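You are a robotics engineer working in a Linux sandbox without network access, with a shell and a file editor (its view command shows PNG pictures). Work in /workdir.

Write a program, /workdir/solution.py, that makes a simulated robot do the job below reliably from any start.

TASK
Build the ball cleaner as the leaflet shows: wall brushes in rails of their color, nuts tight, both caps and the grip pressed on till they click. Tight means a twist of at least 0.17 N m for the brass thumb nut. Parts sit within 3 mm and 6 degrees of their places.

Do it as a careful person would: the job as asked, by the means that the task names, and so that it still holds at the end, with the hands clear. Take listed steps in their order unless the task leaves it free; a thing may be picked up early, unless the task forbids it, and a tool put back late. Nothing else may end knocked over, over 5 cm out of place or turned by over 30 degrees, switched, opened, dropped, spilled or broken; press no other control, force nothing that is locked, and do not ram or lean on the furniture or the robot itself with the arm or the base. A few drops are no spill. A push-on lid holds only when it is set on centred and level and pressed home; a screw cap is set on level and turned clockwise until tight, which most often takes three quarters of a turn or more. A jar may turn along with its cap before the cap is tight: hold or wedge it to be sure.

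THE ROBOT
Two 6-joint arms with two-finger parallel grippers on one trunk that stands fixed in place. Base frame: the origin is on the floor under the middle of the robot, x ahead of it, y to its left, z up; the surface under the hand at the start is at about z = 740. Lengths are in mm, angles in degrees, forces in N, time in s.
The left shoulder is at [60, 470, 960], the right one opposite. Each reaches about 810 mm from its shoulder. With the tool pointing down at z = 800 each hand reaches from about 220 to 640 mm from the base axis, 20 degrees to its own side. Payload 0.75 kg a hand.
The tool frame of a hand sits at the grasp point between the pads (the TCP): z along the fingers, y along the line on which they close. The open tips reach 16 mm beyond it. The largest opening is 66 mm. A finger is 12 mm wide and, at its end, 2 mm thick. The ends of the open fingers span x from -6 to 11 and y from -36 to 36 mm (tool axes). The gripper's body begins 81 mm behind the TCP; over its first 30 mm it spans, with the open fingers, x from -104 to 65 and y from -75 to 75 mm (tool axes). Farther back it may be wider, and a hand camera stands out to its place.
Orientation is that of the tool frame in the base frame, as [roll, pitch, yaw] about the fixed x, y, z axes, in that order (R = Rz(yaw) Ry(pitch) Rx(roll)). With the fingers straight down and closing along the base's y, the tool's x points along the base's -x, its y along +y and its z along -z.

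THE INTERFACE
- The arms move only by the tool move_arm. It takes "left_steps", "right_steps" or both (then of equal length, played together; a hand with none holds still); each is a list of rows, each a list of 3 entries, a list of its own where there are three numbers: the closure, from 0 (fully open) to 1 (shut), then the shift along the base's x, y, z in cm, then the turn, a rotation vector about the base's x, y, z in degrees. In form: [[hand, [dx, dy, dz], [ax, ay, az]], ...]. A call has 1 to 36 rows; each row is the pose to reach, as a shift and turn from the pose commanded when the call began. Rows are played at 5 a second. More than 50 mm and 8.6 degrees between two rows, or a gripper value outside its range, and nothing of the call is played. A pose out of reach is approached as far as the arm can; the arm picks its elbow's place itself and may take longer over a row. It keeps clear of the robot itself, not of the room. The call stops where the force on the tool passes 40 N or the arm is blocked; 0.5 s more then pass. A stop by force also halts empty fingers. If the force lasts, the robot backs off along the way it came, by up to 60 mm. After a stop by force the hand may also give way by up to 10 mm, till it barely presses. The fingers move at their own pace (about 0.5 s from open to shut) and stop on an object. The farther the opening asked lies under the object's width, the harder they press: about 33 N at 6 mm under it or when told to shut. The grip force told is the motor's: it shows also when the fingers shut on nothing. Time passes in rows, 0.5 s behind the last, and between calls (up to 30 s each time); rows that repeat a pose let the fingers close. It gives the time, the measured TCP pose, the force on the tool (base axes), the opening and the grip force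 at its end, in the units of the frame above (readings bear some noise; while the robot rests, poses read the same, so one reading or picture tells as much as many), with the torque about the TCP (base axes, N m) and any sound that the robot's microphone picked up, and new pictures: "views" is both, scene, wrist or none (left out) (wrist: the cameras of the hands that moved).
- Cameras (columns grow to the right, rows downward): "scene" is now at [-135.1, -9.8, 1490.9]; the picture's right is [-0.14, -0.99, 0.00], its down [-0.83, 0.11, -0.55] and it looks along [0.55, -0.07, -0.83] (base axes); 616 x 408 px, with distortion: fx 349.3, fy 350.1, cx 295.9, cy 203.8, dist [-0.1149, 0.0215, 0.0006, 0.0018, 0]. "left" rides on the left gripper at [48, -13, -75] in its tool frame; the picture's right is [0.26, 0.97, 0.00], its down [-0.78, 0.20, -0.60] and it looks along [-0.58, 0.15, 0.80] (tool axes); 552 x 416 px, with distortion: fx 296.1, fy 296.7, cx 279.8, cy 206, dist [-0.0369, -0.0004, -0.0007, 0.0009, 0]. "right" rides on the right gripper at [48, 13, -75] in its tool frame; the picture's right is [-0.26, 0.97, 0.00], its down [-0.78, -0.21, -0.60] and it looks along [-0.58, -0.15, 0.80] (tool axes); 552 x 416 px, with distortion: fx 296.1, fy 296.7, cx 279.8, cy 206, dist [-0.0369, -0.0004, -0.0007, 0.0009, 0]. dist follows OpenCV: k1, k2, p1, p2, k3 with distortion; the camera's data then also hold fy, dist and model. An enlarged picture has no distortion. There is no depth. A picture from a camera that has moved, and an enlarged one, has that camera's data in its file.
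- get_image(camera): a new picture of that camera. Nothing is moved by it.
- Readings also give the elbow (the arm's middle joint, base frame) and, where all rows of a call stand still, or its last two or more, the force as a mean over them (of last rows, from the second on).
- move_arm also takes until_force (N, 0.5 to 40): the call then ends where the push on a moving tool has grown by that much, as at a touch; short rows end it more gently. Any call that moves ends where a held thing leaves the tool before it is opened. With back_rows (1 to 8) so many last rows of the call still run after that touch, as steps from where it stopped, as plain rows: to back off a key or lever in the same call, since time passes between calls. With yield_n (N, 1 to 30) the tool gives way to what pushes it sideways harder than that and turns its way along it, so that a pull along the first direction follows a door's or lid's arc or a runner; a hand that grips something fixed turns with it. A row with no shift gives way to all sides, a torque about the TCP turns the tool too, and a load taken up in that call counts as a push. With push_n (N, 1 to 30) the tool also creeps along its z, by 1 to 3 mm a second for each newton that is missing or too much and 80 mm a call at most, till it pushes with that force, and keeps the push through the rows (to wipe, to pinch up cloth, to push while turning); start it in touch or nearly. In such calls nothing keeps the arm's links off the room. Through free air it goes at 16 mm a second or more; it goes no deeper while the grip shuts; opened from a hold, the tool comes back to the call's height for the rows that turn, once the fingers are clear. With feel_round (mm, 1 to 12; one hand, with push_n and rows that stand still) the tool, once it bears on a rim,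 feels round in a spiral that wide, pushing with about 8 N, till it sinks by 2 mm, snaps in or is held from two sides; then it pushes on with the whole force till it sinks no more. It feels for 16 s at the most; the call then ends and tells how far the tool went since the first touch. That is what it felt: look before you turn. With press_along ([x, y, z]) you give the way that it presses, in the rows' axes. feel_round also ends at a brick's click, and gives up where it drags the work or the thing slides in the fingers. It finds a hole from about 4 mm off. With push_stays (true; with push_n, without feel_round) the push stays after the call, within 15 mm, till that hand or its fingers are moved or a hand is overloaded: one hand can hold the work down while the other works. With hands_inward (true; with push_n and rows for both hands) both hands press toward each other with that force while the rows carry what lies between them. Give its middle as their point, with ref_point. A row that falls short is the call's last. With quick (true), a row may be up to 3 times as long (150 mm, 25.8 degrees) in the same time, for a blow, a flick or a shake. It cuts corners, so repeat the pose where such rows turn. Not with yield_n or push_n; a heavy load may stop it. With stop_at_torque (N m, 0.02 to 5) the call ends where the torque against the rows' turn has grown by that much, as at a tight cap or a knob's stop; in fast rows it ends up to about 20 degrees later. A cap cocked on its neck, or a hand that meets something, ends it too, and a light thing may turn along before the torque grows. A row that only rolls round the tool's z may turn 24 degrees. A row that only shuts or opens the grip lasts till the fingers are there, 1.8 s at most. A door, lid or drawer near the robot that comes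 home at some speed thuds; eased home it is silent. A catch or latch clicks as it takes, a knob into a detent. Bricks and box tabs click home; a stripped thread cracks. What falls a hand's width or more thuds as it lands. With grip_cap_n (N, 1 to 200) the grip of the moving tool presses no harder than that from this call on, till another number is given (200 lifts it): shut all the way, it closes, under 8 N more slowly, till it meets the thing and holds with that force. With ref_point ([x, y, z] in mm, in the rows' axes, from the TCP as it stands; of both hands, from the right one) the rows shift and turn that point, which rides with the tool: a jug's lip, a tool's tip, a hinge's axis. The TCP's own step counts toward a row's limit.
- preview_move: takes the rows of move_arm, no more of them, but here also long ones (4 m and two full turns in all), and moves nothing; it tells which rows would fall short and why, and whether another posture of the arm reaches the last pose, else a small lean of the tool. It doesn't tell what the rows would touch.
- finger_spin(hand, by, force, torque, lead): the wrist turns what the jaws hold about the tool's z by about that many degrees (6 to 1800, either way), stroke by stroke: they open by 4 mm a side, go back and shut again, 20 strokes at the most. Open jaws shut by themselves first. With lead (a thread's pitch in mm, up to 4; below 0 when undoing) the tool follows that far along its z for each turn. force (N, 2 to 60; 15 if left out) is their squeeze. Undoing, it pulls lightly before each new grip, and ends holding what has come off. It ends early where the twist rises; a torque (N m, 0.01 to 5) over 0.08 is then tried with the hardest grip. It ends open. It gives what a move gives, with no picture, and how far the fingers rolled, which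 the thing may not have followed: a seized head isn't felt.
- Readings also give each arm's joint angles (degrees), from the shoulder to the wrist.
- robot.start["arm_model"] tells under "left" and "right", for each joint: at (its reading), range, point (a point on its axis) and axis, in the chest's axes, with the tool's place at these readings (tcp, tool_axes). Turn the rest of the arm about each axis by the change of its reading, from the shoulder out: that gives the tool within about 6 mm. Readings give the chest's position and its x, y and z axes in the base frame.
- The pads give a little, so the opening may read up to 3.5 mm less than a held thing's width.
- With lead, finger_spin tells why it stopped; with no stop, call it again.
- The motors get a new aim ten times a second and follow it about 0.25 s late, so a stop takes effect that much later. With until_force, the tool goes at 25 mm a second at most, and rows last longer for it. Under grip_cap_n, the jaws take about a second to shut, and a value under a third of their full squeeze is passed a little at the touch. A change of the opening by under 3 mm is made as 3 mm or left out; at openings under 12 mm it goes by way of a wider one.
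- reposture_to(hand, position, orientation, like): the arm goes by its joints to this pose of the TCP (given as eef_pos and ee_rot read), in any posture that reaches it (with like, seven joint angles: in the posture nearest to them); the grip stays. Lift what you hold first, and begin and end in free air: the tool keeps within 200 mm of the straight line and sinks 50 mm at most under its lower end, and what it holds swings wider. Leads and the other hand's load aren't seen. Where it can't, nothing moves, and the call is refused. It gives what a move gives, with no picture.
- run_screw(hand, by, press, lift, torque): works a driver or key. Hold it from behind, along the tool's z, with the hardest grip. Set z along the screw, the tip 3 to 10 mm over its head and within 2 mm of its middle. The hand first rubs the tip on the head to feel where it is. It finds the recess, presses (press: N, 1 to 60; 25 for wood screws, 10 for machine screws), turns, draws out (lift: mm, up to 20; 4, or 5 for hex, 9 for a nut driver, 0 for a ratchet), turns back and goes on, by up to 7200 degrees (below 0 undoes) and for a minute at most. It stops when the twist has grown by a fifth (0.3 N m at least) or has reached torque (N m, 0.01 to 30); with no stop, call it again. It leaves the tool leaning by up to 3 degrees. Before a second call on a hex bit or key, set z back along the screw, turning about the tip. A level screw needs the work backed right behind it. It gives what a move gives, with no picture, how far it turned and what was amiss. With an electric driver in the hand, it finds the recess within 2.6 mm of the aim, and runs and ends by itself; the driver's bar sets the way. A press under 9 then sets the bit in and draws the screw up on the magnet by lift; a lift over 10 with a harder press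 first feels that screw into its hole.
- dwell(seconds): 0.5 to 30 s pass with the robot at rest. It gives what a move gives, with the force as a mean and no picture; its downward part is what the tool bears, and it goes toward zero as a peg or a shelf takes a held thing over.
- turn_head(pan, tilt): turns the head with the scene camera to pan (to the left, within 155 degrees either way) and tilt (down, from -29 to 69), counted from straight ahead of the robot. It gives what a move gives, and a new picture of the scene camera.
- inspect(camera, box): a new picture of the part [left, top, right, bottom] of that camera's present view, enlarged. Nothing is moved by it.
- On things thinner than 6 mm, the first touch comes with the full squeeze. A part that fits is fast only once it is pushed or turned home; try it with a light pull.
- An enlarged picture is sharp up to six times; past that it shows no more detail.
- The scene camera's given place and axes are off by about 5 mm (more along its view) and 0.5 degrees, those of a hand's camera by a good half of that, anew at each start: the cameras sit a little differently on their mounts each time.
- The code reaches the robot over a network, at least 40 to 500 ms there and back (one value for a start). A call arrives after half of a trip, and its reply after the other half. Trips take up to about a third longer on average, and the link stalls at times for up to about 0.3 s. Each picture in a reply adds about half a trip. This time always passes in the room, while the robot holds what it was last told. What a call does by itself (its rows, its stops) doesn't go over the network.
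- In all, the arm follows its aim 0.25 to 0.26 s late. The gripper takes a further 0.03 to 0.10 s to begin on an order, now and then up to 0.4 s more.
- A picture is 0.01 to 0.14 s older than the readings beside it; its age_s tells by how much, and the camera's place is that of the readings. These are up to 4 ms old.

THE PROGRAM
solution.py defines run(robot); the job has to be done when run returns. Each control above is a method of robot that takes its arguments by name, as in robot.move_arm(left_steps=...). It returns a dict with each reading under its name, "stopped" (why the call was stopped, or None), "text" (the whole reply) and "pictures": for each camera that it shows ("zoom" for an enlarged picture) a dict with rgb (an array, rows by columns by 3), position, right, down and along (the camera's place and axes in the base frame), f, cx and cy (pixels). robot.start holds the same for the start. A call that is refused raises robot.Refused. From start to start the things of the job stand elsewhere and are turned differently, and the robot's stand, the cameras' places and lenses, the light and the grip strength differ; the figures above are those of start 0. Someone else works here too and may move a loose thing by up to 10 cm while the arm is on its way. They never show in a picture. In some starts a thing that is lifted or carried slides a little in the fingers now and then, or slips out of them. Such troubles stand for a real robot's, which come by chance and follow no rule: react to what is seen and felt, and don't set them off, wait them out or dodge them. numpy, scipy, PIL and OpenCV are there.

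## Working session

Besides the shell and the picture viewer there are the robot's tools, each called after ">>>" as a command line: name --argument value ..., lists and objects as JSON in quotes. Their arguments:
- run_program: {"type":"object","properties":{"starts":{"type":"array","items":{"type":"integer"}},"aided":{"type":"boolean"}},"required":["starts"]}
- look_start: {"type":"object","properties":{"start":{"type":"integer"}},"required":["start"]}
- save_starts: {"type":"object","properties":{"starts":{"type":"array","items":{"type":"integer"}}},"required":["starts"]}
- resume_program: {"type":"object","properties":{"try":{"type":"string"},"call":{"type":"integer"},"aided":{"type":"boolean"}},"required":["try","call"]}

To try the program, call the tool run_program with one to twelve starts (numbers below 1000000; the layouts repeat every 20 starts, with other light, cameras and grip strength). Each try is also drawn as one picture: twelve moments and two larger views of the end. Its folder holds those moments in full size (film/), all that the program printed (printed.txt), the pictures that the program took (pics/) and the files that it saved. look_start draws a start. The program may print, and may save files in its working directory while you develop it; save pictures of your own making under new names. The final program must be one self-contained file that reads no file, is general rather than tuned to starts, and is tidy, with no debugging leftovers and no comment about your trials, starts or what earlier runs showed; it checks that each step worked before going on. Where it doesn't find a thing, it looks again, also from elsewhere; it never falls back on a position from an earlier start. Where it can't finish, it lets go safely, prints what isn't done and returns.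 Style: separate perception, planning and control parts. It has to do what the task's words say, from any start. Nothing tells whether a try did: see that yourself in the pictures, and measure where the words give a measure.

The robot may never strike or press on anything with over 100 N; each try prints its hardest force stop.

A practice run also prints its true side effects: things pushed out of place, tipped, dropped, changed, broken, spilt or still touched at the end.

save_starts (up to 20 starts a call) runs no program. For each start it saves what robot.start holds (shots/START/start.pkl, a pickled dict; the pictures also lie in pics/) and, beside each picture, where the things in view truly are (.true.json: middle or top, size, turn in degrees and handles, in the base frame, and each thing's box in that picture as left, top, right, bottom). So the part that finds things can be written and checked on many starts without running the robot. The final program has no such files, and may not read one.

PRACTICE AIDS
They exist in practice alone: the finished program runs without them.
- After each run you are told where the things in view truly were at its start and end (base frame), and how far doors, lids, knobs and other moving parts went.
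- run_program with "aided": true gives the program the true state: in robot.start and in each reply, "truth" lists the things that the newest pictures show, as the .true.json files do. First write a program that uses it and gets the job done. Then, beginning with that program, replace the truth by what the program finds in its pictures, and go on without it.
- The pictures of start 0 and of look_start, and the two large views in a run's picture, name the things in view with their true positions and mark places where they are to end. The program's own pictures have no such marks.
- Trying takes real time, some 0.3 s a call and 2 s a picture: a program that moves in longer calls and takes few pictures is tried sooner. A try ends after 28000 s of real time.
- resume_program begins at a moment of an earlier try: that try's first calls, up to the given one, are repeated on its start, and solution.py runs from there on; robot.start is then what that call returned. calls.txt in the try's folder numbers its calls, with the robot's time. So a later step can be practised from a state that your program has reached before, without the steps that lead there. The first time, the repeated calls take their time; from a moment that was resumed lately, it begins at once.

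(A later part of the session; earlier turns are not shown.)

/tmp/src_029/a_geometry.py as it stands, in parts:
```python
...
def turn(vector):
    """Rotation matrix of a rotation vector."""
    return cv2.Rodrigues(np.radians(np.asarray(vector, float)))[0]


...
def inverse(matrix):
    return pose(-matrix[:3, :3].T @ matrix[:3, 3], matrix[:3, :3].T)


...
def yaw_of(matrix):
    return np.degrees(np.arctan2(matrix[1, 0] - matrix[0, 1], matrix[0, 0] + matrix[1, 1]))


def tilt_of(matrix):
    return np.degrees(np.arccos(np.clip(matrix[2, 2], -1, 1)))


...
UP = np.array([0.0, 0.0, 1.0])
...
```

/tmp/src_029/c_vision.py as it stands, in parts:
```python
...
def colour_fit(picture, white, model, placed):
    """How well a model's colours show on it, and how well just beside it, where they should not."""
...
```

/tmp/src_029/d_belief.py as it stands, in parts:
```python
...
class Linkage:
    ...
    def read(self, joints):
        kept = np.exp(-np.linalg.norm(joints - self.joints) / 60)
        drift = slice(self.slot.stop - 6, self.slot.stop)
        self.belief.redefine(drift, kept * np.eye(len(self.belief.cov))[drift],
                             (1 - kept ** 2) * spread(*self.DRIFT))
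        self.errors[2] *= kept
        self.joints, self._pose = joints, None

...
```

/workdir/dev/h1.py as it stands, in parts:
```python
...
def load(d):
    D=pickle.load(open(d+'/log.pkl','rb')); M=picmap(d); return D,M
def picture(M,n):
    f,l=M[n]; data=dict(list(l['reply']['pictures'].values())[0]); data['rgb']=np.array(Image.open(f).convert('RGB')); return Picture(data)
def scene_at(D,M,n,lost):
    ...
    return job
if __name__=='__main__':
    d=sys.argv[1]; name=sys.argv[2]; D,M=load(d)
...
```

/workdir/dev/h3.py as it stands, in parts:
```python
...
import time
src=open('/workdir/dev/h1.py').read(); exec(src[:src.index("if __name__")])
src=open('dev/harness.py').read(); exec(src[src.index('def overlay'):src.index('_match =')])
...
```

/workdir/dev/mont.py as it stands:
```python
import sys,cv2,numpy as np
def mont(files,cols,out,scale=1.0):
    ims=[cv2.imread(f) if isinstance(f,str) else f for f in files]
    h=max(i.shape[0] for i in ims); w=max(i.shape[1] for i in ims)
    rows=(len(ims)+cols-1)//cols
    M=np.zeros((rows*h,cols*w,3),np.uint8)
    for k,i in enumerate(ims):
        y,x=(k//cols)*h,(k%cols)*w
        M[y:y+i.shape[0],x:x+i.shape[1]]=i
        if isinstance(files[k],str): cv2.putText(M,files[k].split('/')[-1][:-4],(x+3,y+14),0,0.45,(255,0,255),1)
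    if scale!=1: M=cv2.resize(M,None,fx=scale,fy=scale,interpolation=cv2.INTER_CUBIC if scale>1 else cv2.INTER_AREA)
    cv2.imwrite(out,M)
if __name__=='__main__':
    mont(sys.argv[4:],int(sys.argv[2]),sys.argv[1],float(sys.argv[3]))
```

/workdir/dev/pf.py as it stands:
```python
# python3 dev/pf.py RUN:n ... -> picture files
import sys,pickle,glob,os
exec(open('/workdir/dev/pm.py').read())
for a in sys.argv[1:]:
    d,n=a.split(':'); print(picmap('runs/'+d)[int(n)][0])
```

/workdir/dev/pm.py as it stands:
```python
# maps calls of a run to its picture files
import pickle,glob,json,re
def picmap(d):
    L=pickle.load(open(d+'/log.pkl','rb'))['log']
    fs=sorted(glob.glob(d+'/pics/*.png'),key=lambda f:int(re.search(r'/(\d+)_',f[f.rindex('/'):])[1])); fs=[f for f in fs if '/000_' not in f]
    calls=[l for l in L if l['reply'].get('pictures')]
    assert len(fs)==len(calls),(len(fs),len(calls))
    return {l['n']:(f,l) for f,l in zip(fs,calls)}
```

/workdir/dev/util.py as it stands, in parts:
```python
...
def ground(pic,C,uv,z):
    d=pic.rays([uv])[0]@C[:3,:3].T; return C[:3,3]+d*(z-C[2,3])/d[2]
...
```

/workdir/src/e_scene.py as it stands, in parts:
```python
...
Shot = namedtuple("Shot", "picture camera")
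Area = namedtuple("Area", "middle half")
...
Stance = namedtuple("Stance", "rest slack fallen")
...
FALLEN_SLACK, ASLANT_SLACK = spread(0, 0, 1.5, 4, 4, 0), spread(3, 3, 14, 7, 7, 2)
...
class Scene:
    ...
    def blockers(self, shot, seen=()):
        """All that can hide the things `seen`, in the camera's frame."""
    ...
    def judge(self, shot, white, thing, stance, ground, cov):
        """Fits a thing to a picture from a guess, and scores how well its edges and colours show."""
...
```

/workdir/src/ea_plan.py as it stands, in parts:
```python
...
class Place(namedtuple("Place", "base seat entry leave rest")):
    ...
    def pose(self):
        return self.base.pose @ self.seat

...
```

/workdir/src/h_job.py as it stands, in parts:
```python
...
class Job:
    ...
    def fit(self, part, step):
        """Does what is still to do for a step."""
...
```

>>> run_program --starts '[112,113,116,117,119,120,121,122]' --aided true

```text
start 112: the program ran to its end; ended at 372 s after 187 calls; force stops 0; side effects: none; picture: runs/031_start112/film.png
truly, at the start (base frame, mm): ball cleaner tub middle [482.0, 1.0, 791.0], turned -85.0 degrees; round floor brush middle [595.0, 355.0, 761.0], turned -89.0 degrees; red wall brush middle [454.0, 174.0, 779.0], turned -89.0 degrees; red wall brush middle [594.0, 178.0, 779.0], turned -89.0 degrees; blue wall brush middle [524.0, 176.0, 779.0], turned -89.0 degrees; blue wall brush middle [664.0, 179.0, 779.0], turned -89.0 degrees; paddle rotor middle [464.0, 281.0, 793.0], turned -29.0 degrees; seal ring middle [605.0, 355.0, 763.0], turned -89.0 degrees; teal bushing middle [461.0, 394.0, 758.0], turned -89.0 degrees; ball cleaner lid middle [615.0, -342.0, 769.0], turned -90.0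 degrees; crank arm middle [465.0, -275.0, 767.0], turned -90.0 degrees; brass thumb nut middle [675.0, -155.0, 757.0], turned -90.0 degrees; brass thumb nut middle [610.0, -155.0, 757.0], turned -90.0 degrees; brass thumb nut middle [545.0, -155.0, 757.0], turned -90.0 degrees; green port cap middle [472.0, -168.0, 755.0], turned -90.0 degrees; black shaft cap middle [530.0, -218.0, 757.0], turned -90.0 degrees
truly, at the end (base frame, mm): ball cleaner tub middle [304.0, -38.0, 791.0], turned -84.0 degrees; round floor brush middle [302.0, -39.0, 768.0], turned -142.0 degrees; red wall brush middle [454.0, 173.0, 779.0], turned -89.0 degrees; red wall brush middle [594.0, 177.0, 779.0], turned -89.0 degrees; blue wall brush middle [524.0, 175.0, 779.0], turned -89.0 degrees; blue wall brush middle [664.0, 178.0, 779.0], turned -89.0 degrees; paddle rotor middle [291.0, -40.0, 824.0], turned -85.0 degrees; seal ring middle [313.0, -38.0, 820.0], turned -84.0 degrees; teal bushing middle [460.0, 394.0, 758.0], turned -89.0 degrees; ball cleaner lid middle [312.0, -38.0, 831.0], turned -84.0 degrees; crank arm middle [464.0, -274.0, 767.0], turned -90.0 degrees; brass thumb nut middle [675.0, -155.0, 757.0], turned -90.0 degrees; brass thumb nut middle [610.0, -155.0, 757.0], turned -90.0 degrees; brass thumb nut middle [545.0, -155.0, 757.0], turned -90.0 degrees; green port cap middle [471.0, -168.0, 755.0], turned -90.0 degrees; black shaft cap middle [529.0, -218.0, 757.0], turned -90.0 degrees
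OK floor brush 35
OK rotor 31
Trouble: the seal ring was let go.
OK seal ring 92
Trouble: the lid was let go.
OK lid 120

start 113: the program ran to its end; ended at 370 s after 183 calls; force stops 0; side effects: none; picture: runs/031_start113/film.png
truly, at the start (base frame, mm): ball cleaner tub middle [507.0, 3.0, 791.0], turned -86.0 degrees; round floor brush middle [591.0, 359.0, 761.0], turned -88.0 degrees; red wall brush middle [451.0, 178.0, 779.0], turned -88.0 degrees; red wall brush middle [591.0, 182.0, 779.0], turned -88.0 degrees; blue wall brush middle [521.0, 180.0, 779.0], turned -88.0 degrees; blue wall brush middle [661.0, 184.0, 779.0], turned -88.0 degrees; paddle rotor middle [461.0, 285.0, 793.0], turned -28.0 degrees; seal ring middle [601.0, 359.0, 763.0], turned -88.0 degrees; teal bushing middle [456.0, 398.0, 758.0], turned -88.0 degrees; ball cleaner lid middle [615.0, -342.0, 769.0], turned -90.0 degrees; crank arm middle [465.0, -275.0, 767.0], turned -90.0 degrees; brass thumb nut middle [675.0, -155.0, 757.0], turned -90.0 degrees; brass thumb nut middle [610.0, -155.0, 757.0], turned -90.0 degrees; brass thumb nut middle [545.0, -155.0, 757.0], turned -90.0 degrees; green port cap middle [472.0, -168.0, 755.0], turned -90.0 degrees; black shaft cap middle [530.0, -218.0, 757.0], turned -90.0 degrees
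truly, at the end (base frame, mm): ball cleaner tub middle [299.0, -41.0, 791.0], turned -84.0 degrees; round floor brush middle [297.0, -41.0, 768.0], turned -142.0 degrees; red wall brush middle [450.0, 178.0, 779.0], turned -88.0 degrees; red wall brush middle [590.0, 183.0, 779.0], turned -88.0 degrees; blue wall brush middle [520.0, 180.0, 779.0], turned -88.0 degrees; blue wall brush middle [660.0, 185.0, 779.0], turned -88.0 degrees; paddle rotor middle [287.0, -42.0, 824.0], turned -83.0 degrees; seal ring middle [306.0, -39.0, 820.0], turned -83.0 degrees; teal bushing middle [455.0, 399.0, 758.0], turned -88.0 degrees; ball cleaner lid middle [308.0, -39.0, 831.0], turned -83.0 degrees; crank arm middle [464.0, -275.0, 767.0], turned -90.0 degrees; brass thumb nut middle [674.0, -155.0, 757.0], turned -90.0 degrees; brass thumb nut middle [609.0, -155.0, 757.0], turned -90.0 degrees; brass thumb nut middle [544.0, -155.0, 757.0], turned -90.0 degrees; green port cap middle [474.0, -170.0, 755.0], turned -89.0 degrees; black shaft cap middle [529.0, -218.0, 757.0], turned -90.0 degrees
OK floor brush 33
OK rotor 26
Trouble: the seal ring was let go.
OK seal ring 129
Trouble: the lid was let go.
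OK lid 92

start 116: the program ran to its end; ended at 1205 s after 189 calls; force stops 0; side effects: none; picture: runs/031_start116/film.png
truly, at the start (base frame, mm): ball cleaner tub middle [501.0, 27.0, 791.0], turned -89.0 degrees; round floor brush middle [600.0, 362.0, 761.0], turned -89.0 degrees; red wall brush middle [456.0, 184.0, 779.0], turned -89.0 degrees; red wall brush middle [596.0, 185.0, 779.0], turned -89.0 degrees; blue wall brush middle [526.0, 184.0, 779.0], turned -89.0 degrees; blue wall brush middle [666.0, 186.0, 779.0], turned -89.0 degrees; paddle rotor middle [468.0, 290.0, 793.0], turned -29.0 degrees; seal ring middle [610.0, 362.0, 763.0], turned -89.0 degrees; teal bushing middle [466.0, 404.0, 758.0], turned -89.0 degrees; ball cleaner lid middle [615.0, -342.0, 769.0], turned -90.0 degrees; crank arm middle [465.0, -275.0, 767.0], turned -90.0 degrees; brass thumb nut middle [675.0, -155.0, 757.0], turned -90.0 degrees; brass thumb nut middle [610.0, -155.0, 757.0], turned -90.0 degrees; brass thumb nut middle [545.0, -155.0, 757.0], turned -90.0 degrees; green port cap middle [472.0, -168.0, 755.0], turned -90.0 degrees; black shaft cap middle [530.0, -218.0, 757.0], turned -90.0 degrees
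truly, at the end (base frame, mm): ball cleaner tub middle [285.0, -37.0, 791.0], turned -86.0 degrees; round floor brush middle [283.0, -37.0, 768.0], turned -144.0 degrees; red wall brush middle [456.0, 184.0, 779.0], turned -89.0 degrees; red wall brush middle [596.0, 185.0, 779.0], turned -89.0 degrees; blue wall brush middle [526.0, 184.0, 779.0], turned -89.0 degrees; blue wall brush middle [666.0, 186.0, 779.0], turned -89.0 degrees; paddle rotor middle [273.0, -38.0, 824.0], turned -86.0 degrees; seal ring middle [364.0, 16.0, 788.0], turned -97.0 degrees; teal bushing middle [466.0, 404.0, 758.0], turned -89.0 degrees; ball cleaner lid middle [615.0, -342.0, 769.0], turned -90.0 degrees; crank arm middle [465.0, -275.0, 767.0], turned -90.0 degrees; brass thumb nut middle [675.0, -155.0, 757.0], turned -90.0 degrees; brass thumb nut middle [610.0, -155.0, 757.0], turned -90.0 degrees; brass thumb nut middle [545.0, -155.0, 757.0], turned -90.0 degrees; green port cap middle [472.0, -168.0, 755.0], turned -90.0 degrees; black shaft cap middle [530.0, -218.0, 757.0], turned -90.0 degrees
OK floor brush 48
OK rotor 43
Trouble: the seal ring was let go.
Trouble: the fingers missed the seal ring.
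Trouble: the fingers missed the seal ring.

start 117: the program ran to its end; ended at 400 s after 184 calls; force stops 0; side effects: none; picture: runs/031_start117/film.png
truly, at the start (base frame, mm): ball cleaner tub middle [509.0, 8.0, 791.0], turned -84.0 degrees; round floor brush middle [601.0, 361.0, 761.0], turned -90.0 degrees; red wall brush middle [457.0, 183.0, 779.0], turned -90.0 degrees; red wall brush middle [597.0, 184.0, 779.0], turned -90.0 degrees; blue wall brush middle [527.0, 184.0, 779.0], turned -90.0 degrees; blue wall brush middle [667.0, 184.0, 779.0], turned -90.0 degrees; paddle rotor middle [469.0, 290.0, 793.0], turned -30.0 degrees; seal ring middle [612.0, 361.0, 763.0], turned -90.0 degrees; teal bushing middle [468.0, 403.0, 758.0], turned -90.0 degrees; ball cleaner lid middle [615.0, -342.0, 769.0], turned -90.0 degrees; crank arm middle [465.0, -274.0, 767.0], turned -90.0 degrees; brass thumb nut middle [675.0, -155.0, 757.0], turned -90.0 degrees; brass thumb nut middle [610.0, -155.0, 757.0], turned -90.0 degrees; brass thumb nut middle [545.0, -155.0, 757.0], turned -90.0 degrees; green port cap middle [472.0, -168.0, 755.0], turned -90.0 degrees; black shaft cap middle [530.0, -218.0, 757.0], turned -90.0 degrees
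truly, at the end (base frame, mm): ball cleaner tub middle [292.0, -36.0, 791.0], turned -83.0 degrees; round floor brush middle [289.0, -37.0, 768.0], turned -142.0 degrees; red wall brush middle [457.0, 183.0, 779.0], turned -90.0 degrees; red wall brush middle [597.0, 184.0, 779.0], turned -90.0 degrees; blue wall brush middle [527.0, 184.0, 779.0], turned -90.0 degrees; blue wall brush middle [667.0, 184.0, 779.0], turned -90.0 degrees; paddle rotor middle [279.0, -38.0, 824.0], turned -83.0 degrees; seal ring middle [300.0, -36.0, 820.0], turned -83.0 degrees; teal bushing middle [468.0, 403.0, 758.0], turned -90.0 degrees; ball cleaner lid middle [299.0, -35.0, 831.0], turned -83.0 degrees; crank arm middle [465.0, -275.0, 767.0], turned -90.0 degrees; brass thumb nut middle [675.0, -155.0, 757.0], turned -90.0 degrees; brass thumb nut middle [610.0, -155.0, 757.0], turned -90.0 degrees; brass thumb nut middle [545.0, -155.0, 757.0], turned -90.0 degrees; green port cap middle [472.0, -168.0, 755.0], turned -90.0 degrees; black shaft cap middle [530.0, -218.0, 757.0], turned -90.0 degrees
OK floor brush 45
OK rotor 35
Trouble: the seal ring was let go.
OK seal ring 101
Trouble: the lid was let go.
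OK lid 120

start 119: the program ran to its end; ended at 387 s after 192 calls; force stops 0; side effects: none; picture: runs/031_start119/film.png
truly, at the start (base frame, mm): ball cleaner tub middle [535.0, 7.0, 791.0], turned -81.0 degrees; round floor brush middle [605.0, 362.0, 761.0], turned -90.0 degrees; red wall brush middle [460.0, 185.0, 779.0], turned -90.0 degrees; red wall brush middle [600.0, 185.0, 779.0], turned -90.0 degrees; blue wall brush middle [530.0, 185.0, 779.0], turned -90.0 degrees; blue wall brush middle [670.0, 185.0, 779.0], turned -90.0 degrees; paddle rotor middle [473.0, 291.0, 793.0], turned -30.0 degrees; seal ring middle [615.0, 362.0, 763.0], turned -90.0 degrees; teal bushing middle [472.0, 405.0, 758.0], turned -90.0 degrees; ball cleaner lid middle [615.0, -342.0, 769.0], turned -90.0 degrees; crank arm middle [465.0, -275.0, 767.0], turned -90.0 degrees; brass thumb nut middle [675.0, -155.0, 757.0], turned -90.0 degrees; brass thumb nut middle [610.0, -155.0, 757.0], turned -90.0 degrees; brass thumb nut middle [545.0, -155.0, 757.0], turned -90.0 degrees; green port cap middle [472.0, -168.0, 755.0], turned -90.0 degrees; black shaft cap middle [530.0, -218.0, 757.0], turned -90.0 degrees
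truly, at the end (base frame, mm): ball cleaner tub middle [296.0, -37.0, 791.0], turned -84.0 degrees; round floor brush middle [293.0, -38.0, 768.0], turned -143.0 degrees; red wall brush middle [459.0, 185.0, 779.0], turned -90.0 degrees; red wall brush middle [599.0, 185.0, 779.0], turned -90.0 degrees; blue wall brush middle [529.0, 185.0, 779.0], turned -90.0 degrees; blue wall brush middle [669.0, 185.0, 779.0], turned -90.0 degrees; paddle rotor middle [283.0, -39.0, 824.0], turned -85.0 degrees; seal ring middle [304.0, -36.0, 820.0], turned -84.0 degrees; teal bushing middle [471.0, 405.0, 758.0], turned -90.0 degrees; ball cleaner lid middle [304.0, -36.0, 831.0], turned -84.0 degrees; crank arm middle [464.0, -274.0, 767.0], turned -90.0 degrees; brass thumb nut middle [674.0, -155.0, 757.0], turned -90.0 degrees; brass thumb nut middle [609.0, -155.0, 757.0], turned -90.0 degrees; brass thumb nut middle [544.0, -155.0, 757.0], turned -90.0 degrees; green port cap middle [471.0, -168.0, 755.0], turned -90.0 degrees; black shaft cap middle [529.0, -218.0, 757.0], turned -90.0 degrees
OK floor brush 36
OK rotor 27
Trouble: the seal ring was let go.
OK seal ring 136
Trouble: the lid was let go.
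OK lid 100

start 120: the program ran to its end; ended at 341 s after 175 calls; force stops 0; side effects: none; picture: runs/031_start120/film.png
truly, at the start (base frame, mm): ball cleaner tub middle [515.0, 11.0, 791.0], turned -94.0 degrees; round floor brush middle [605.0, 362.0, 761.0], turned -90.0 degrees; red wall brush middle [460.0, 185.0, 779.0], turned -90.0 degrees; red wall brush middle [600.0, 185.0, 779.0], turned -90.0 degrees; blue wall brush middle [530.0, 185.0, 779.0], turned -90.0 degrees; blue wall brush middle [670.0, 185.0, 779.0], turned -90.0 degrees; paddle rotor middle [473.0, 291.0, 793.0], turned -30.0 degrees; seal ring middle [615.0, 362.0, 763.0], turned -90.0 degrees; teal bushing middle [472.0, 405.0, 758.0], turned -90.0 degrees; ball cleaner lid middle [615.0, -342.0, 769.0], turned -90.0 degrees; crank arm middle [465.0, -275.0, 767.0], turned -90.0 degrees; brass thumb nut middle [675.0, -155.0, 757.0], turned -90.0 degrees; brass thumb nut middle [610.0, -155.0, 757.0], turned -90.0 degrees; brass thumb nut middle [545.0, -155.0, 757.0], turned -90.0 degrees; green port cap middle [472.0, -168.0, 755.0], turned -90.0 degrees; black shaft cap middle [530.0, -218.0, 757.0], turned -90.0 degrees
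truly, at the end (base frame, mm): ball cleaner tub middle [299.0, -44.0, 791.0], turned -84.0 degrees; round floor brush middle [297.0, -44.0, 768.0], turned -142.0 degrees; red wall brush middle [459.0, 186.0, 779.0], turned -90.0 degrees; red wall brush middle [599.0, 186.0, 779.0], turned -90.0 degrees; blue wall brush middle [529.0, 186.0, 779.0], turned -90.0 degrees; blue wall brush middle [669.0, 186.0, 779.0], turned -90.0 degrees; paddle rotor middle [287.0, -45.0, 824.0], turned -84.0 degrees; seal ring middle [306.0, -42.0, 820.0], turned -84.0 degrees; teal bushing middle [471.0, 406.0, 758.0], turned -90.0 degrees; ball cleaner lid middle [307.0, -43.0, 831.0], turned -83.0 degrees; crank arm middle [464.0, -274.0, 767.0], turned -90.0 degrees; brass thumb nut middle [675.0, -156.0, 757.0], turned -90.0 degrees; brass thumb nut middle [610.0, -155.0, 757.0], turned -90.0 degrees; brass thumb nut middle [545.0, -155.0, 757.0], turned -90.0 degrees; green port cap middle [474.0, -169.0, 755.0], turned -90.0 degrees; black shaft cap middle [529.0, -218.0, 757.0], turned -90.0 degrees
OK floor brush 32
OK rotor 29
Trouble: the seal ring was let go.
OK seal ring 91
Trouble: the lid was let go.
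OK lid 96

start 121: the program ran to its end; ended at 410 s after 206 calls; force stops 0; side effects: none; picture: runs/031_start121/film.png
truly, at the start (base frame, mm): ball cleaner tub middle [493.0, 20.0, 791.0], turned -96.0 degrees; round floor brush middle [605.0, 362.0, 761.0], turned -90.0 degrees; red wall brush middle [460.0, 185.0, 779.0], turned -90.0 degrees; red wall brush middle [600.0, 185.0, 779.0], turned -90.0 degrees; blue wall brush middle [530.0, 185.0, 779.0], turned -90.0 degrees; blue wall brush middle [670.0, 185.0, 779.0], turned -90.0 degrees; paddle rotor middle [473.0, 291.0, 793.0], turned -30.0 degrees; seal ring middle [615.0, 362.0, 763.0], turned -90.0 degrees; teal bushing middle [472.0, 405.0, 758.0], turned -90.0 degrees; ball cleaner lid middle [615.0, -342.0, 769.0], turned -90.0 degrees; crank arm middle [465.0, -274.0, 767.0], turned -90.0 degrees; brass thumb nut middle [675.0, -155.0, 757.0], turned -90.0 degrees; brass thumb nut middle [610.0, -155.0, 757.0], turned -90.0 degrees; brass thumb nut middle [545.0, -155.0, 757.0], turned -90.0 degrees; green port cap middle [472.0, -168.0, 755.0], turned -90.0 degrees; black shaft cap middle [530.0, -218.0, 757.0], turned -90.0 degrees
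truly, at the end (base frame, mm): ball cleaner tub middle [298.0, -33.0, 791.0], turned -83.0 degrees; round floor brush middle [296.0, -33.0, 768.0], turned -141.0 degrees; red wall brush middle [458.0, 185.0, 779.0], turned -90.0 degrees; red wall brush middle [598.0, 185.0, 779.0], turned -90.0 degrees; blue wall brush middle [528.0, 185.0, 779.0], turned -90.0 degrees; blue wall brush middle [668.0, 185.0, 779.0], turned -90.0 degrees; paddle rotor middle [286.0, -35.0, 824.0], turned -83.0 degrees; seal ring middle [305.0, -32.0, 820.0], turned -83.0 degrees; teal bushing middle [470.0, 405.0, 758.0], turned -90.0 degrees; ball cleaner lid middle [305.0, -33.0, 831.0], turned -83.0 degrees; crank arm middle [465.0, -274.0, 767.0], turned -90.0 degrees; brass thumb nut middle [675.0, -155.0, 757.0], turned -90.0 degrees; brass thumb nut middle [610.0, -155.0, 757.0], turned -90.0 degrees; brass thumb nut middle [545.0, -155.0, 757.0], turned -90.0 degrees; green port cap middle [475.0, -169.0, 755.0], turned -90.0 degrees; black shaft cap middle [530.0, -218.0, 757.0], turned -90.0 degrees
OK floor brush 37
OK rotor 28
Trouble: the seal ring was let go.
OK seal ring 172
Trouble: the lid was let go.
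OK lid 91

start 122: the program ran to its end; ended at 792 s after 228 calls; force stops 0; side effects: none; picture: runs/031_start122/film.png
truly, at the start (base frame, mm): ball cleaner tub middle [500.0, -2.0, 791.0], turned -90.0 degrees; round floor brush middle [589.0, 373.0, 761.0], turned -89.0 degrees; red wall brush middle [448.0, 192.0, 779.0], turned -89.0 degrees; red wall brush middle [588.0, 196.0, 779.0], turned -89.0 degrees; blue wall brush middle [518.0, 194.0, 779.0], turned -89.0 degrees; blue wall brush middle [658.0, 198.0, 779.0], turned -89.0 degrees; paddle rotor middle [459.0, 299.0, 793.0], turned -29.0 degrees; seal ring middle [599.0, 373.0, 763.0], turned -89.0 degrees; teal bushing middle [455.0, 412.0, 758.0], turned -89.0 degrees; ball cleaner lid middle [615.0, -342.0, 769.0], turned -90.0 degrees; crank arm middle [465.0, -275.0, 767.0], turned -90.0 degrees; brass thumb nut middle [675.0, -155.0, 757.0], turned -90.0 degrees; brass thumb nut middle [610.0, -155.0, 757.0], turned -90.0 degrees; brass thumb nut middle [545.0, -155.0, 757.0], turned -90.0 degrees; green port cap middle [472.0, -168.0, 755.0], turned -90.0 degrees; black shaft cap middle [530.0, -218.0, 757.0], turned -90.0 degrees
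truly, at the end (base frame, mm): ball cleaner tub middle [291.0, -43.0, 791.0], turned -86.0 degrees; round floor brush middle [289.0, -43.0, 768.0], turned -144.0 degrees; red wall brush middle [448.0, 192.0, 779.0], turned -88.0 degrees; red wall brush middle [588.0, 196.0, 779.0], turned -88.0 degrees; blue wall brush middle [518.0, 194.0, 779.0], turned -88.0 degrees; blue wall brush middle [658.0, 198.0, 779.0], turned -88.0 degrees; paddle rotor middle [279.0, -44.0, 824.0], turned -86.0 degrees; seal ring middle [298.0, -42.0, 820.0], turned -86.0 degrees; teal bushing middle [454.0, 413.0, 758.0], turned -88.0 degrees; ball cleaner lid middle [381.0, -108.0, 799.0], turned -67.0 degrees; crank arm middle [464.0, -275.0, 767.0], turned -90.0 degrees; brass thumb nut middle [674.0, -156.0, 757.0], turned -90.0 degrees; brass thumb nut middle [609.0, -156.0, 757.0], turned -90.0 degrees; brass thumb nut middle [544.0, -155.0, 757.0], turned -90.0 degrees; green port cap middle [471.0, -168.0, 755.0], turned -90.0 degrees; black shaft cap middle [529.0, -218.0, 757.0], turned -90.0 degrees
OK floor brush 45
OK rotor 35
Trouble: the seal ring was let go.
OK seal ring 101
Trouble: the lid was let go.
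Trouble: no hand can bring the lid to its place.
Trouble: no hand can bring the lid to its place.
Trouble: no hand can bring the lid to its place.
Trouble: no hand can bring the lid to its place.
Trouble: no hand can bring the lid to its place.
GIVEN UP lid no hand can bring the lid to its place
```

```bash
cd /workdir; sed -n '/DEV DROP seal/,$p' runs/031_start116/say.txt | grep -E "HUNT|TRUE|APPROACH|MISHAP|grip|fit (left|right) seal|REALIGN" | cut -c1-190 | head -70
```

```text
[103 214.6] MISHAP the seal ring was let go
[108 221.1]   fit scene grip share 0.82 n 104 twist [-1.7  1.  -2.3  0.   0.  -0. ] 0.0s 
[108 221.1] SURVEY 1s missing ['seal ring'] board [570. 297. 740.] -180; board [ 573. -284.  739.] 180; tub [288. -40. 739.] 4; lid [ 607. -346.  762.] -0; red wall brush [467. 181. 748.] 1;
[114 221.1]   HUNT seal ring [286. -40.] False [286.1 -40.1 883.4] tilt 0 107s
[114 221.1]     TRUE {'name': 'seal ring', 'centre': [364.0, 16.0, 788.0], 'size': [188.0, 178.0, 5.0], 'yaw': -97.0, 'tilt': 39, 'foot_top_z': [704.0, 871.0]}
[120 221.1]   HUNT seal ring [292   0] False [286.1 -40.1 883.4] tilt 0 115s
[120 221.1]     TRUE {'name': 'seal ring', 'centre': [364.0, 16.0, 788.0], 'size': [188.0, 178.0, 5.0], 'yaw': -97.0, 'tilt': 39, 'foot_top_z': [704.0, 871.0]}
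[126 221.1]   REALIGN -36
[126 221.1]   HUNT seal ring [292 390] True [176.3 610.5 838.7] tilt 66 145s
[126 221.1] ===== APPROACH seal ring left [ 0. 75.  0.] yaw 0 lean 10 tilt 56 w 9 at [176. 610. 839.]
[128 552.2]   fit left seal ring share 0.10 n 185 twist [-3.2 -0.8  0.  -0.1  0.2  1.9] 0.1s REJECTED
[131 555.6]   fit left seal ring share 0.24 n 96 twist [-17.1 -14.9  -6.9  -0.9   1.9  -0.1] 0.1s REJECTED
[134 560.8] grip left 0 -> 0.0 19.4 [-1.8 -0.8  2. ]
[134 560.8] MISHAP the fingers missed the seal ring
[139 565.2]   fit scene grip share 0.82 n 104 twist [-1.7  1.1 -2.2  0.  -0.   0. ] 0.0s 
[139 565.2] SURVEY 1s missing ['seal ring'] board [570. 297. 739.] -179; board [ 573. -284.  739.] 180; tub [288. -40. 739.] 5; lid [ 608. -346.  762.] -0; red wall brush [468. 181. 748.] 1;
[140 565.2]   HUNT seal ring [177. 611.] False [176.7 610.9 837.3] tilt 66 54s
[144 565.2]   HUNT seal ring [292   0] False [176.7 610.9 837.3] tilt 66 91s
[144 565.2]     TRUE {'name': 'seal ring', 'centre': [364.0, 16.0, 788.0], 'size': [188.0, 178.0, 5.0], 'yaw': -97.0, 'tilt': 39, 'foot_top_z': [704.0, 871.0]}
[148 565.2]   REALIGN 136
[148 565.2]   HUNT seal ring [292 390] True [188.9 529.2 809.3] tilt 66 144s
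[148 565.2] ===== APPROACH seal ring left [ 70. -26.   0.] yaw -110 lean 18 tilt 49 w 9 at [189. 529. 809.]
[150 798.7]   fit left seal ring share 0.09 n 185 twist [ 5.  -3.1  7.  -1.4 -0.4  0.5] 0.1s REJECTED
[155 804.8]   fit left seal ring share 0.13 n 166 twist [ 2.9 -4.9 -5.3 -0.8 -0.4  1. ] 0.1s REJECTED
[158 809.9] grip left 0 -> 0.0 18.7 [-3.1 -2.   3.1]
[158 809.9] MISHAP the fingers missed the seal ring
[163 814.5]   fit scene grip share 0.82 n 104 twist [-1.7  1.1 -2.1  0.  -0.   0. ] 0.0s 
[163 814.5] SURVEY 1s missing ['seal ring'] board [571. 298. 739.] -179; board [ 574. -283.  739.] 180; tub [289. -40. 739.] 5; lid [ 609. -345.  762.] -0; red wall brush [468. 182. 748.] 1;
[164 814.5]   HUNT seal ring [189. 530.] False [188.7 530.1 809.3] tilt 66 50s
[168 814.5]   HUNT seal ring [292   0] False [188.7 530.1 809.3] tilt 66 103s
[168 814.5]     TRUE {'name': 'seal ring', 'centre': [364.0, 16.0, 788.0], 'size': [188.0, 178.0, 5.0], 'yaw': -97.0, 'tilt': 39, 'foot_top_z': [704.0, 871.0]}
[172 814.5]   HUNT seal ring [292 390] False [188.7 530.1 809.3] tilt 66 109s
[176 814.5]   HUNT seal ring [ 292 -390] False [188.7 530.1 809.3] tilt 66 112s
[180 814.5]   HUNT seal ring [578   0] False [188.7 530.1 809.3] tilt 66 20s
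[184 814.5]   HUNT seal ring [578 390] False [188.7 530.1 809.3] tilt 66 16s
[188 814.5]   HUNT seal ring [ 578 -390] False [188.7 530.1 809.3] tilt 66 12s
```

```bash
cd /workdir && sed -n '/DEV DROP lid/,$p' runs/031_start122/say.txt | grep -E "HUNT|TRUE|APPROACH|MISHAP|grip|fit (left|right) lid|REALIGN" | cut -c1-190 | head -8; ls runs/031_start122/film | head -20
```

```text
[140 300.0] MISHAP the lid was let go
[144 306.4]   fit scene grip share 0.82 n 105 twist [-2.2  1.3 -2.6  0.  -0.   0. ] 0.0s 
[145 306.4] SURVEY 1s missing ['lid'] board [ 563. -286.  740.] 179; board [555. 307. 740.] 1; tub [286. -45. 740.] 4; red wall brush [454. 190. 748.] 2; blue wall brush [664. 193. 749.] 3; 
[151 306.4]   HUNT lid [287. -44.] False [286.9 -43.9 888.7] tilt 1 33s
[151 306.4]     TRUE {'name': 'ball cleaner lid', 'centre': [381.0, -108.0, 799.0], 'size': [188.0, 178.0, 17.0], 'yaw': -67.0, 'tilt': 46, 'foot_top_z': [707.0, 892.0]}
[157 306.4]   HUNT lid [292   0] False [286.9 -43.9 888.7] tilt 1 33s
[157 306.4]     TRUE {'name': 'ball cleaner lid', 'centre': [381.0, -108.0, 799.0], 'size': [188.0, 178.0, 17.0], 'yaw': -67.0, 'tilt': 46, 'foot_top_z': [707.0, 892.0]}
[163 306.4]   HUNT lid [292 390] False [286.9 -43.9 888.7] tilt 1 23s
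00_0s.png
01_46s.png
02_85s.png
03_107s.png
04_156s.png
05_198s.png
06_275s.png
07_345s.png
08_474s.png
09_559s.png
10_721s.png
11_792s.png
```

```bash
cd /workdir && ls runs/031_start116/o_12*; python3 dev/mont.py /tmp/m.png 2 1.0 $(python3 dev/pf.py 031_start116:109 031_start116:121 031_start122:146) runs/031_start122/film/11_792s.png; sed -n '/DEV DROP lid/,$p' runs/031_start122/say.txt | grep -E "HUNT|SIGHT|MISHAP|REALIGN" | cut -c1-190 | sed -n 8,24p
```

```text
runs/031_start116/o_126_scene.jpg
runs/031_start116/o_128_left.jpg
runs/031_start116/o_129_scene.jpg
[169 306.4]   SIGHT lid -0.31 [ 343. -239.  776.] y-5 t40 | -0.36 [ 350. -185.  768.] y-4 t40 | -0.36 [ 361. -184.  754.] y-4 t40 | -0.49 [283. -45. 821.] y4 t0
[169 306.4]   HUNT lid [ 292 -390] False [286.9 -43.9 888.7] tilt 1 20s
[175 306.4]   SIGHT lid 1.17 [691.  65. 716.] y5 t40 | 0.93 [664.  74. 769.] y-9 t14 | 0.90 [723. 104. 691.] y-5 t40 | 0.67 [670.  92. 768.] y23 t14
[175 306.4]   REALIGN -60
[175 306.4]   HUNT lid [578   0] True [682.9  62.2 783.1] tilt 42 37s
[175 306.4] MISHAP no hand can bring the lid to its place
[183 474.1]   SIGHT lid 1.18 [667.  86. 737.] y8 t40 | 1.08 [662.  90. 769.] y-6 t14 | 0.64 [782. 156. 774.] y15 t27 | 0.60 [690. -13. 739.] y46 t0
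[183 474.1]   REALIGN -136
[183 474.1]   HUNT lid [683.  62.] True [667.4  82.1 796.6] tilt 42 34s
[183 474.1] MISHAP no hand can bring the lid to its place
[191 515.1]   SIGHT lid 1.18 [673.  87. 731.] y2 t40 | 1.14 [673.   3. 734.] y1 t40 | 1.09 [651.  63. 780.] y-37 t14 | 0.94 [676.  23. 744.] y49 t27
[191 515.1]   REALIGN 20
[191 515.1]   HUNT lid [667.  82.] True [666.4  86.9 797.2] tilt 42 37s
[191 515.1] MISHAP no hand can bring the lid to its place
[199 559.3]   SIGHT lid 1.22 [670.  14. 735.] y6 t40 | 1.12 [660.  89. 755.] y-15 t27 | 0.95 [641. 108. 789.] y24 t14 | 0.90 [658.  73. 775.] y-10 t14
[199 559.3]   REALIGN 60
[199 559.3]   HUNT lid [666.  87.] True [659.8   7.  804.9] tilt 42 36s
```

View /tmp/m.png

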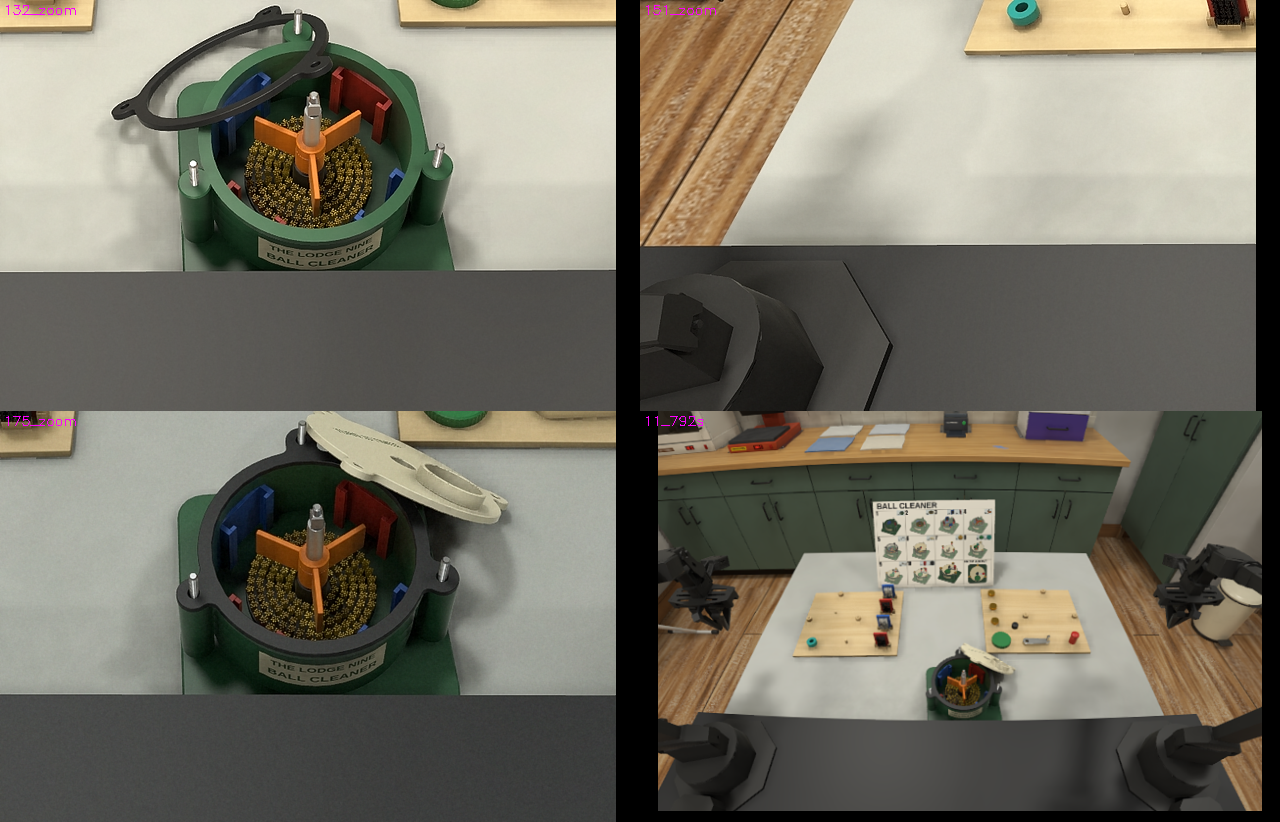

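```bash
cd /workdir && cat > dev/h4.py <<'EOF'
# per-stance results: python3 dev/h4.py NAME RUN:n:x:y:half h,t h,t ...
import time
src=open('/workdir/dev/h1.py').read(); exec(src[:src.index("if __name__")])
name=sys.argv[1]
d,n,x,y,h=sys.argv[2].split(':'); n,x,y,h=int(n),int(x),int(y),int(h); D,M=load('runs/'+d)
job=scene_at(D,M,n,name); sc=job.scene; thing=[t for t in sc.kit if t.name==name][0]
shot=Shot(picture(M,n),sc.head)
for a in sys.argv[3:]:
    hh,t=map(float,a.split(',')); st=Stance(pose(hh*UP,turn((0,t,0))),ASLANT_SLACK,True); t0=time.time()
    seeds=list(islice(sc.seeds(shot,sc.white,thing,Area(np.array([x,y]),(h,h)),st),5)); t1=time.time()
    out=[]
    for g,cov in seeds:
        s=sc.judge(shot,sc.white,thing,st,g,cov); G=shot.camera.pose@g; P=s.ground@st.rest
        f=fit(shot.picture,[(thing.model,st.rest)],inverse(shot.camera.pose)@s.ground,np.eye(6)*.01,sc.blockers(shot))
        out.append(f"{G[:2,3].round()} y{yaw_of(G):.0f} > {s.score:.2f} sh{f.share:.2f} in{colour_fit(shot.picture,sc.white,thing.model,inverse(shot.camera.pose)@P)[0]:.2f} {P[:3,3].round()} t{tilt_of(P):.0f}")
    print(a,f'{t1-t0:.1f}s+{time.time()-t1:.1f}s'); print('   '+'\n   '.join(out[:3]))
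EOF
python3 dev/h4.py "seal ring" 031_start116:109:286:-40:130 58,40 50,34 62,46 & python3 dev/h4.py lid 031_start122:146:287:-44:130 58,40 62,46 > /tmp/o2; wait; cat /tmp/o2
```

```text
58,40 1.0s+0.9s
   [288. -26.] y150 > -0.53 sh0.39 in0.49 [287. -36. 795.] t41
   [283. -49.] y108 > -0.50 sh0.37 in0.43 [298. -40. 770.] t24
   [283. -43.] y-168 > -0.46 sh0.45 in0.51 [284. -40. 786.] t39
50,34 1.4s+0.9s
   [294. -26.] y144 > -0.58 sh0.46 in0.39 [303. -49. 769.] t39
   [288. -43.] y-168 > -0.44 sh0.46 in0.50 [285. -41. 784.] t38
   [288. -55.] y114 > -0.38 sh0.65 in0.42 [307. -51. 758.] t26
62,46 1.3s+0.9s
   [277. -49.] y108 > -0.47 sh0.42 in0.53 [285. -47. 793.] t42
   [283. -43.] y-168 > -0.47 sh0.48 in0.58 [293. -42. 773.] t42
   [283. -38.] y138 > -0.54 sh0.38 in0.49 [278. -35. 809.] t44
58,40 0.6s+0.9s
   [404. -93.] y-84 > -0.63 sh0.27 in0.39 [404. -98. 780.] t40
   [381. -65.] y-42 > -0.47 sh0.36 in0.74 [385. -83. 791.] t51
   [ 364. -105.] y-12 > -0.66 sh0.36 in0.24 [ 365. -101.  763.] t40
62,46 0.5s+0.9s
   [376. -93.] y-30 > 0.80 sh0.50 in0.58 [ 362. -113.  801.] t46
   [404. -88.] y-84 > -0.53 sh0.29 in0.49 [397. -88. 810.] t50
   [410. -36.] y-42 > -0.46 sh0.41 in0.51 [412. -49. 777.] t63
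```

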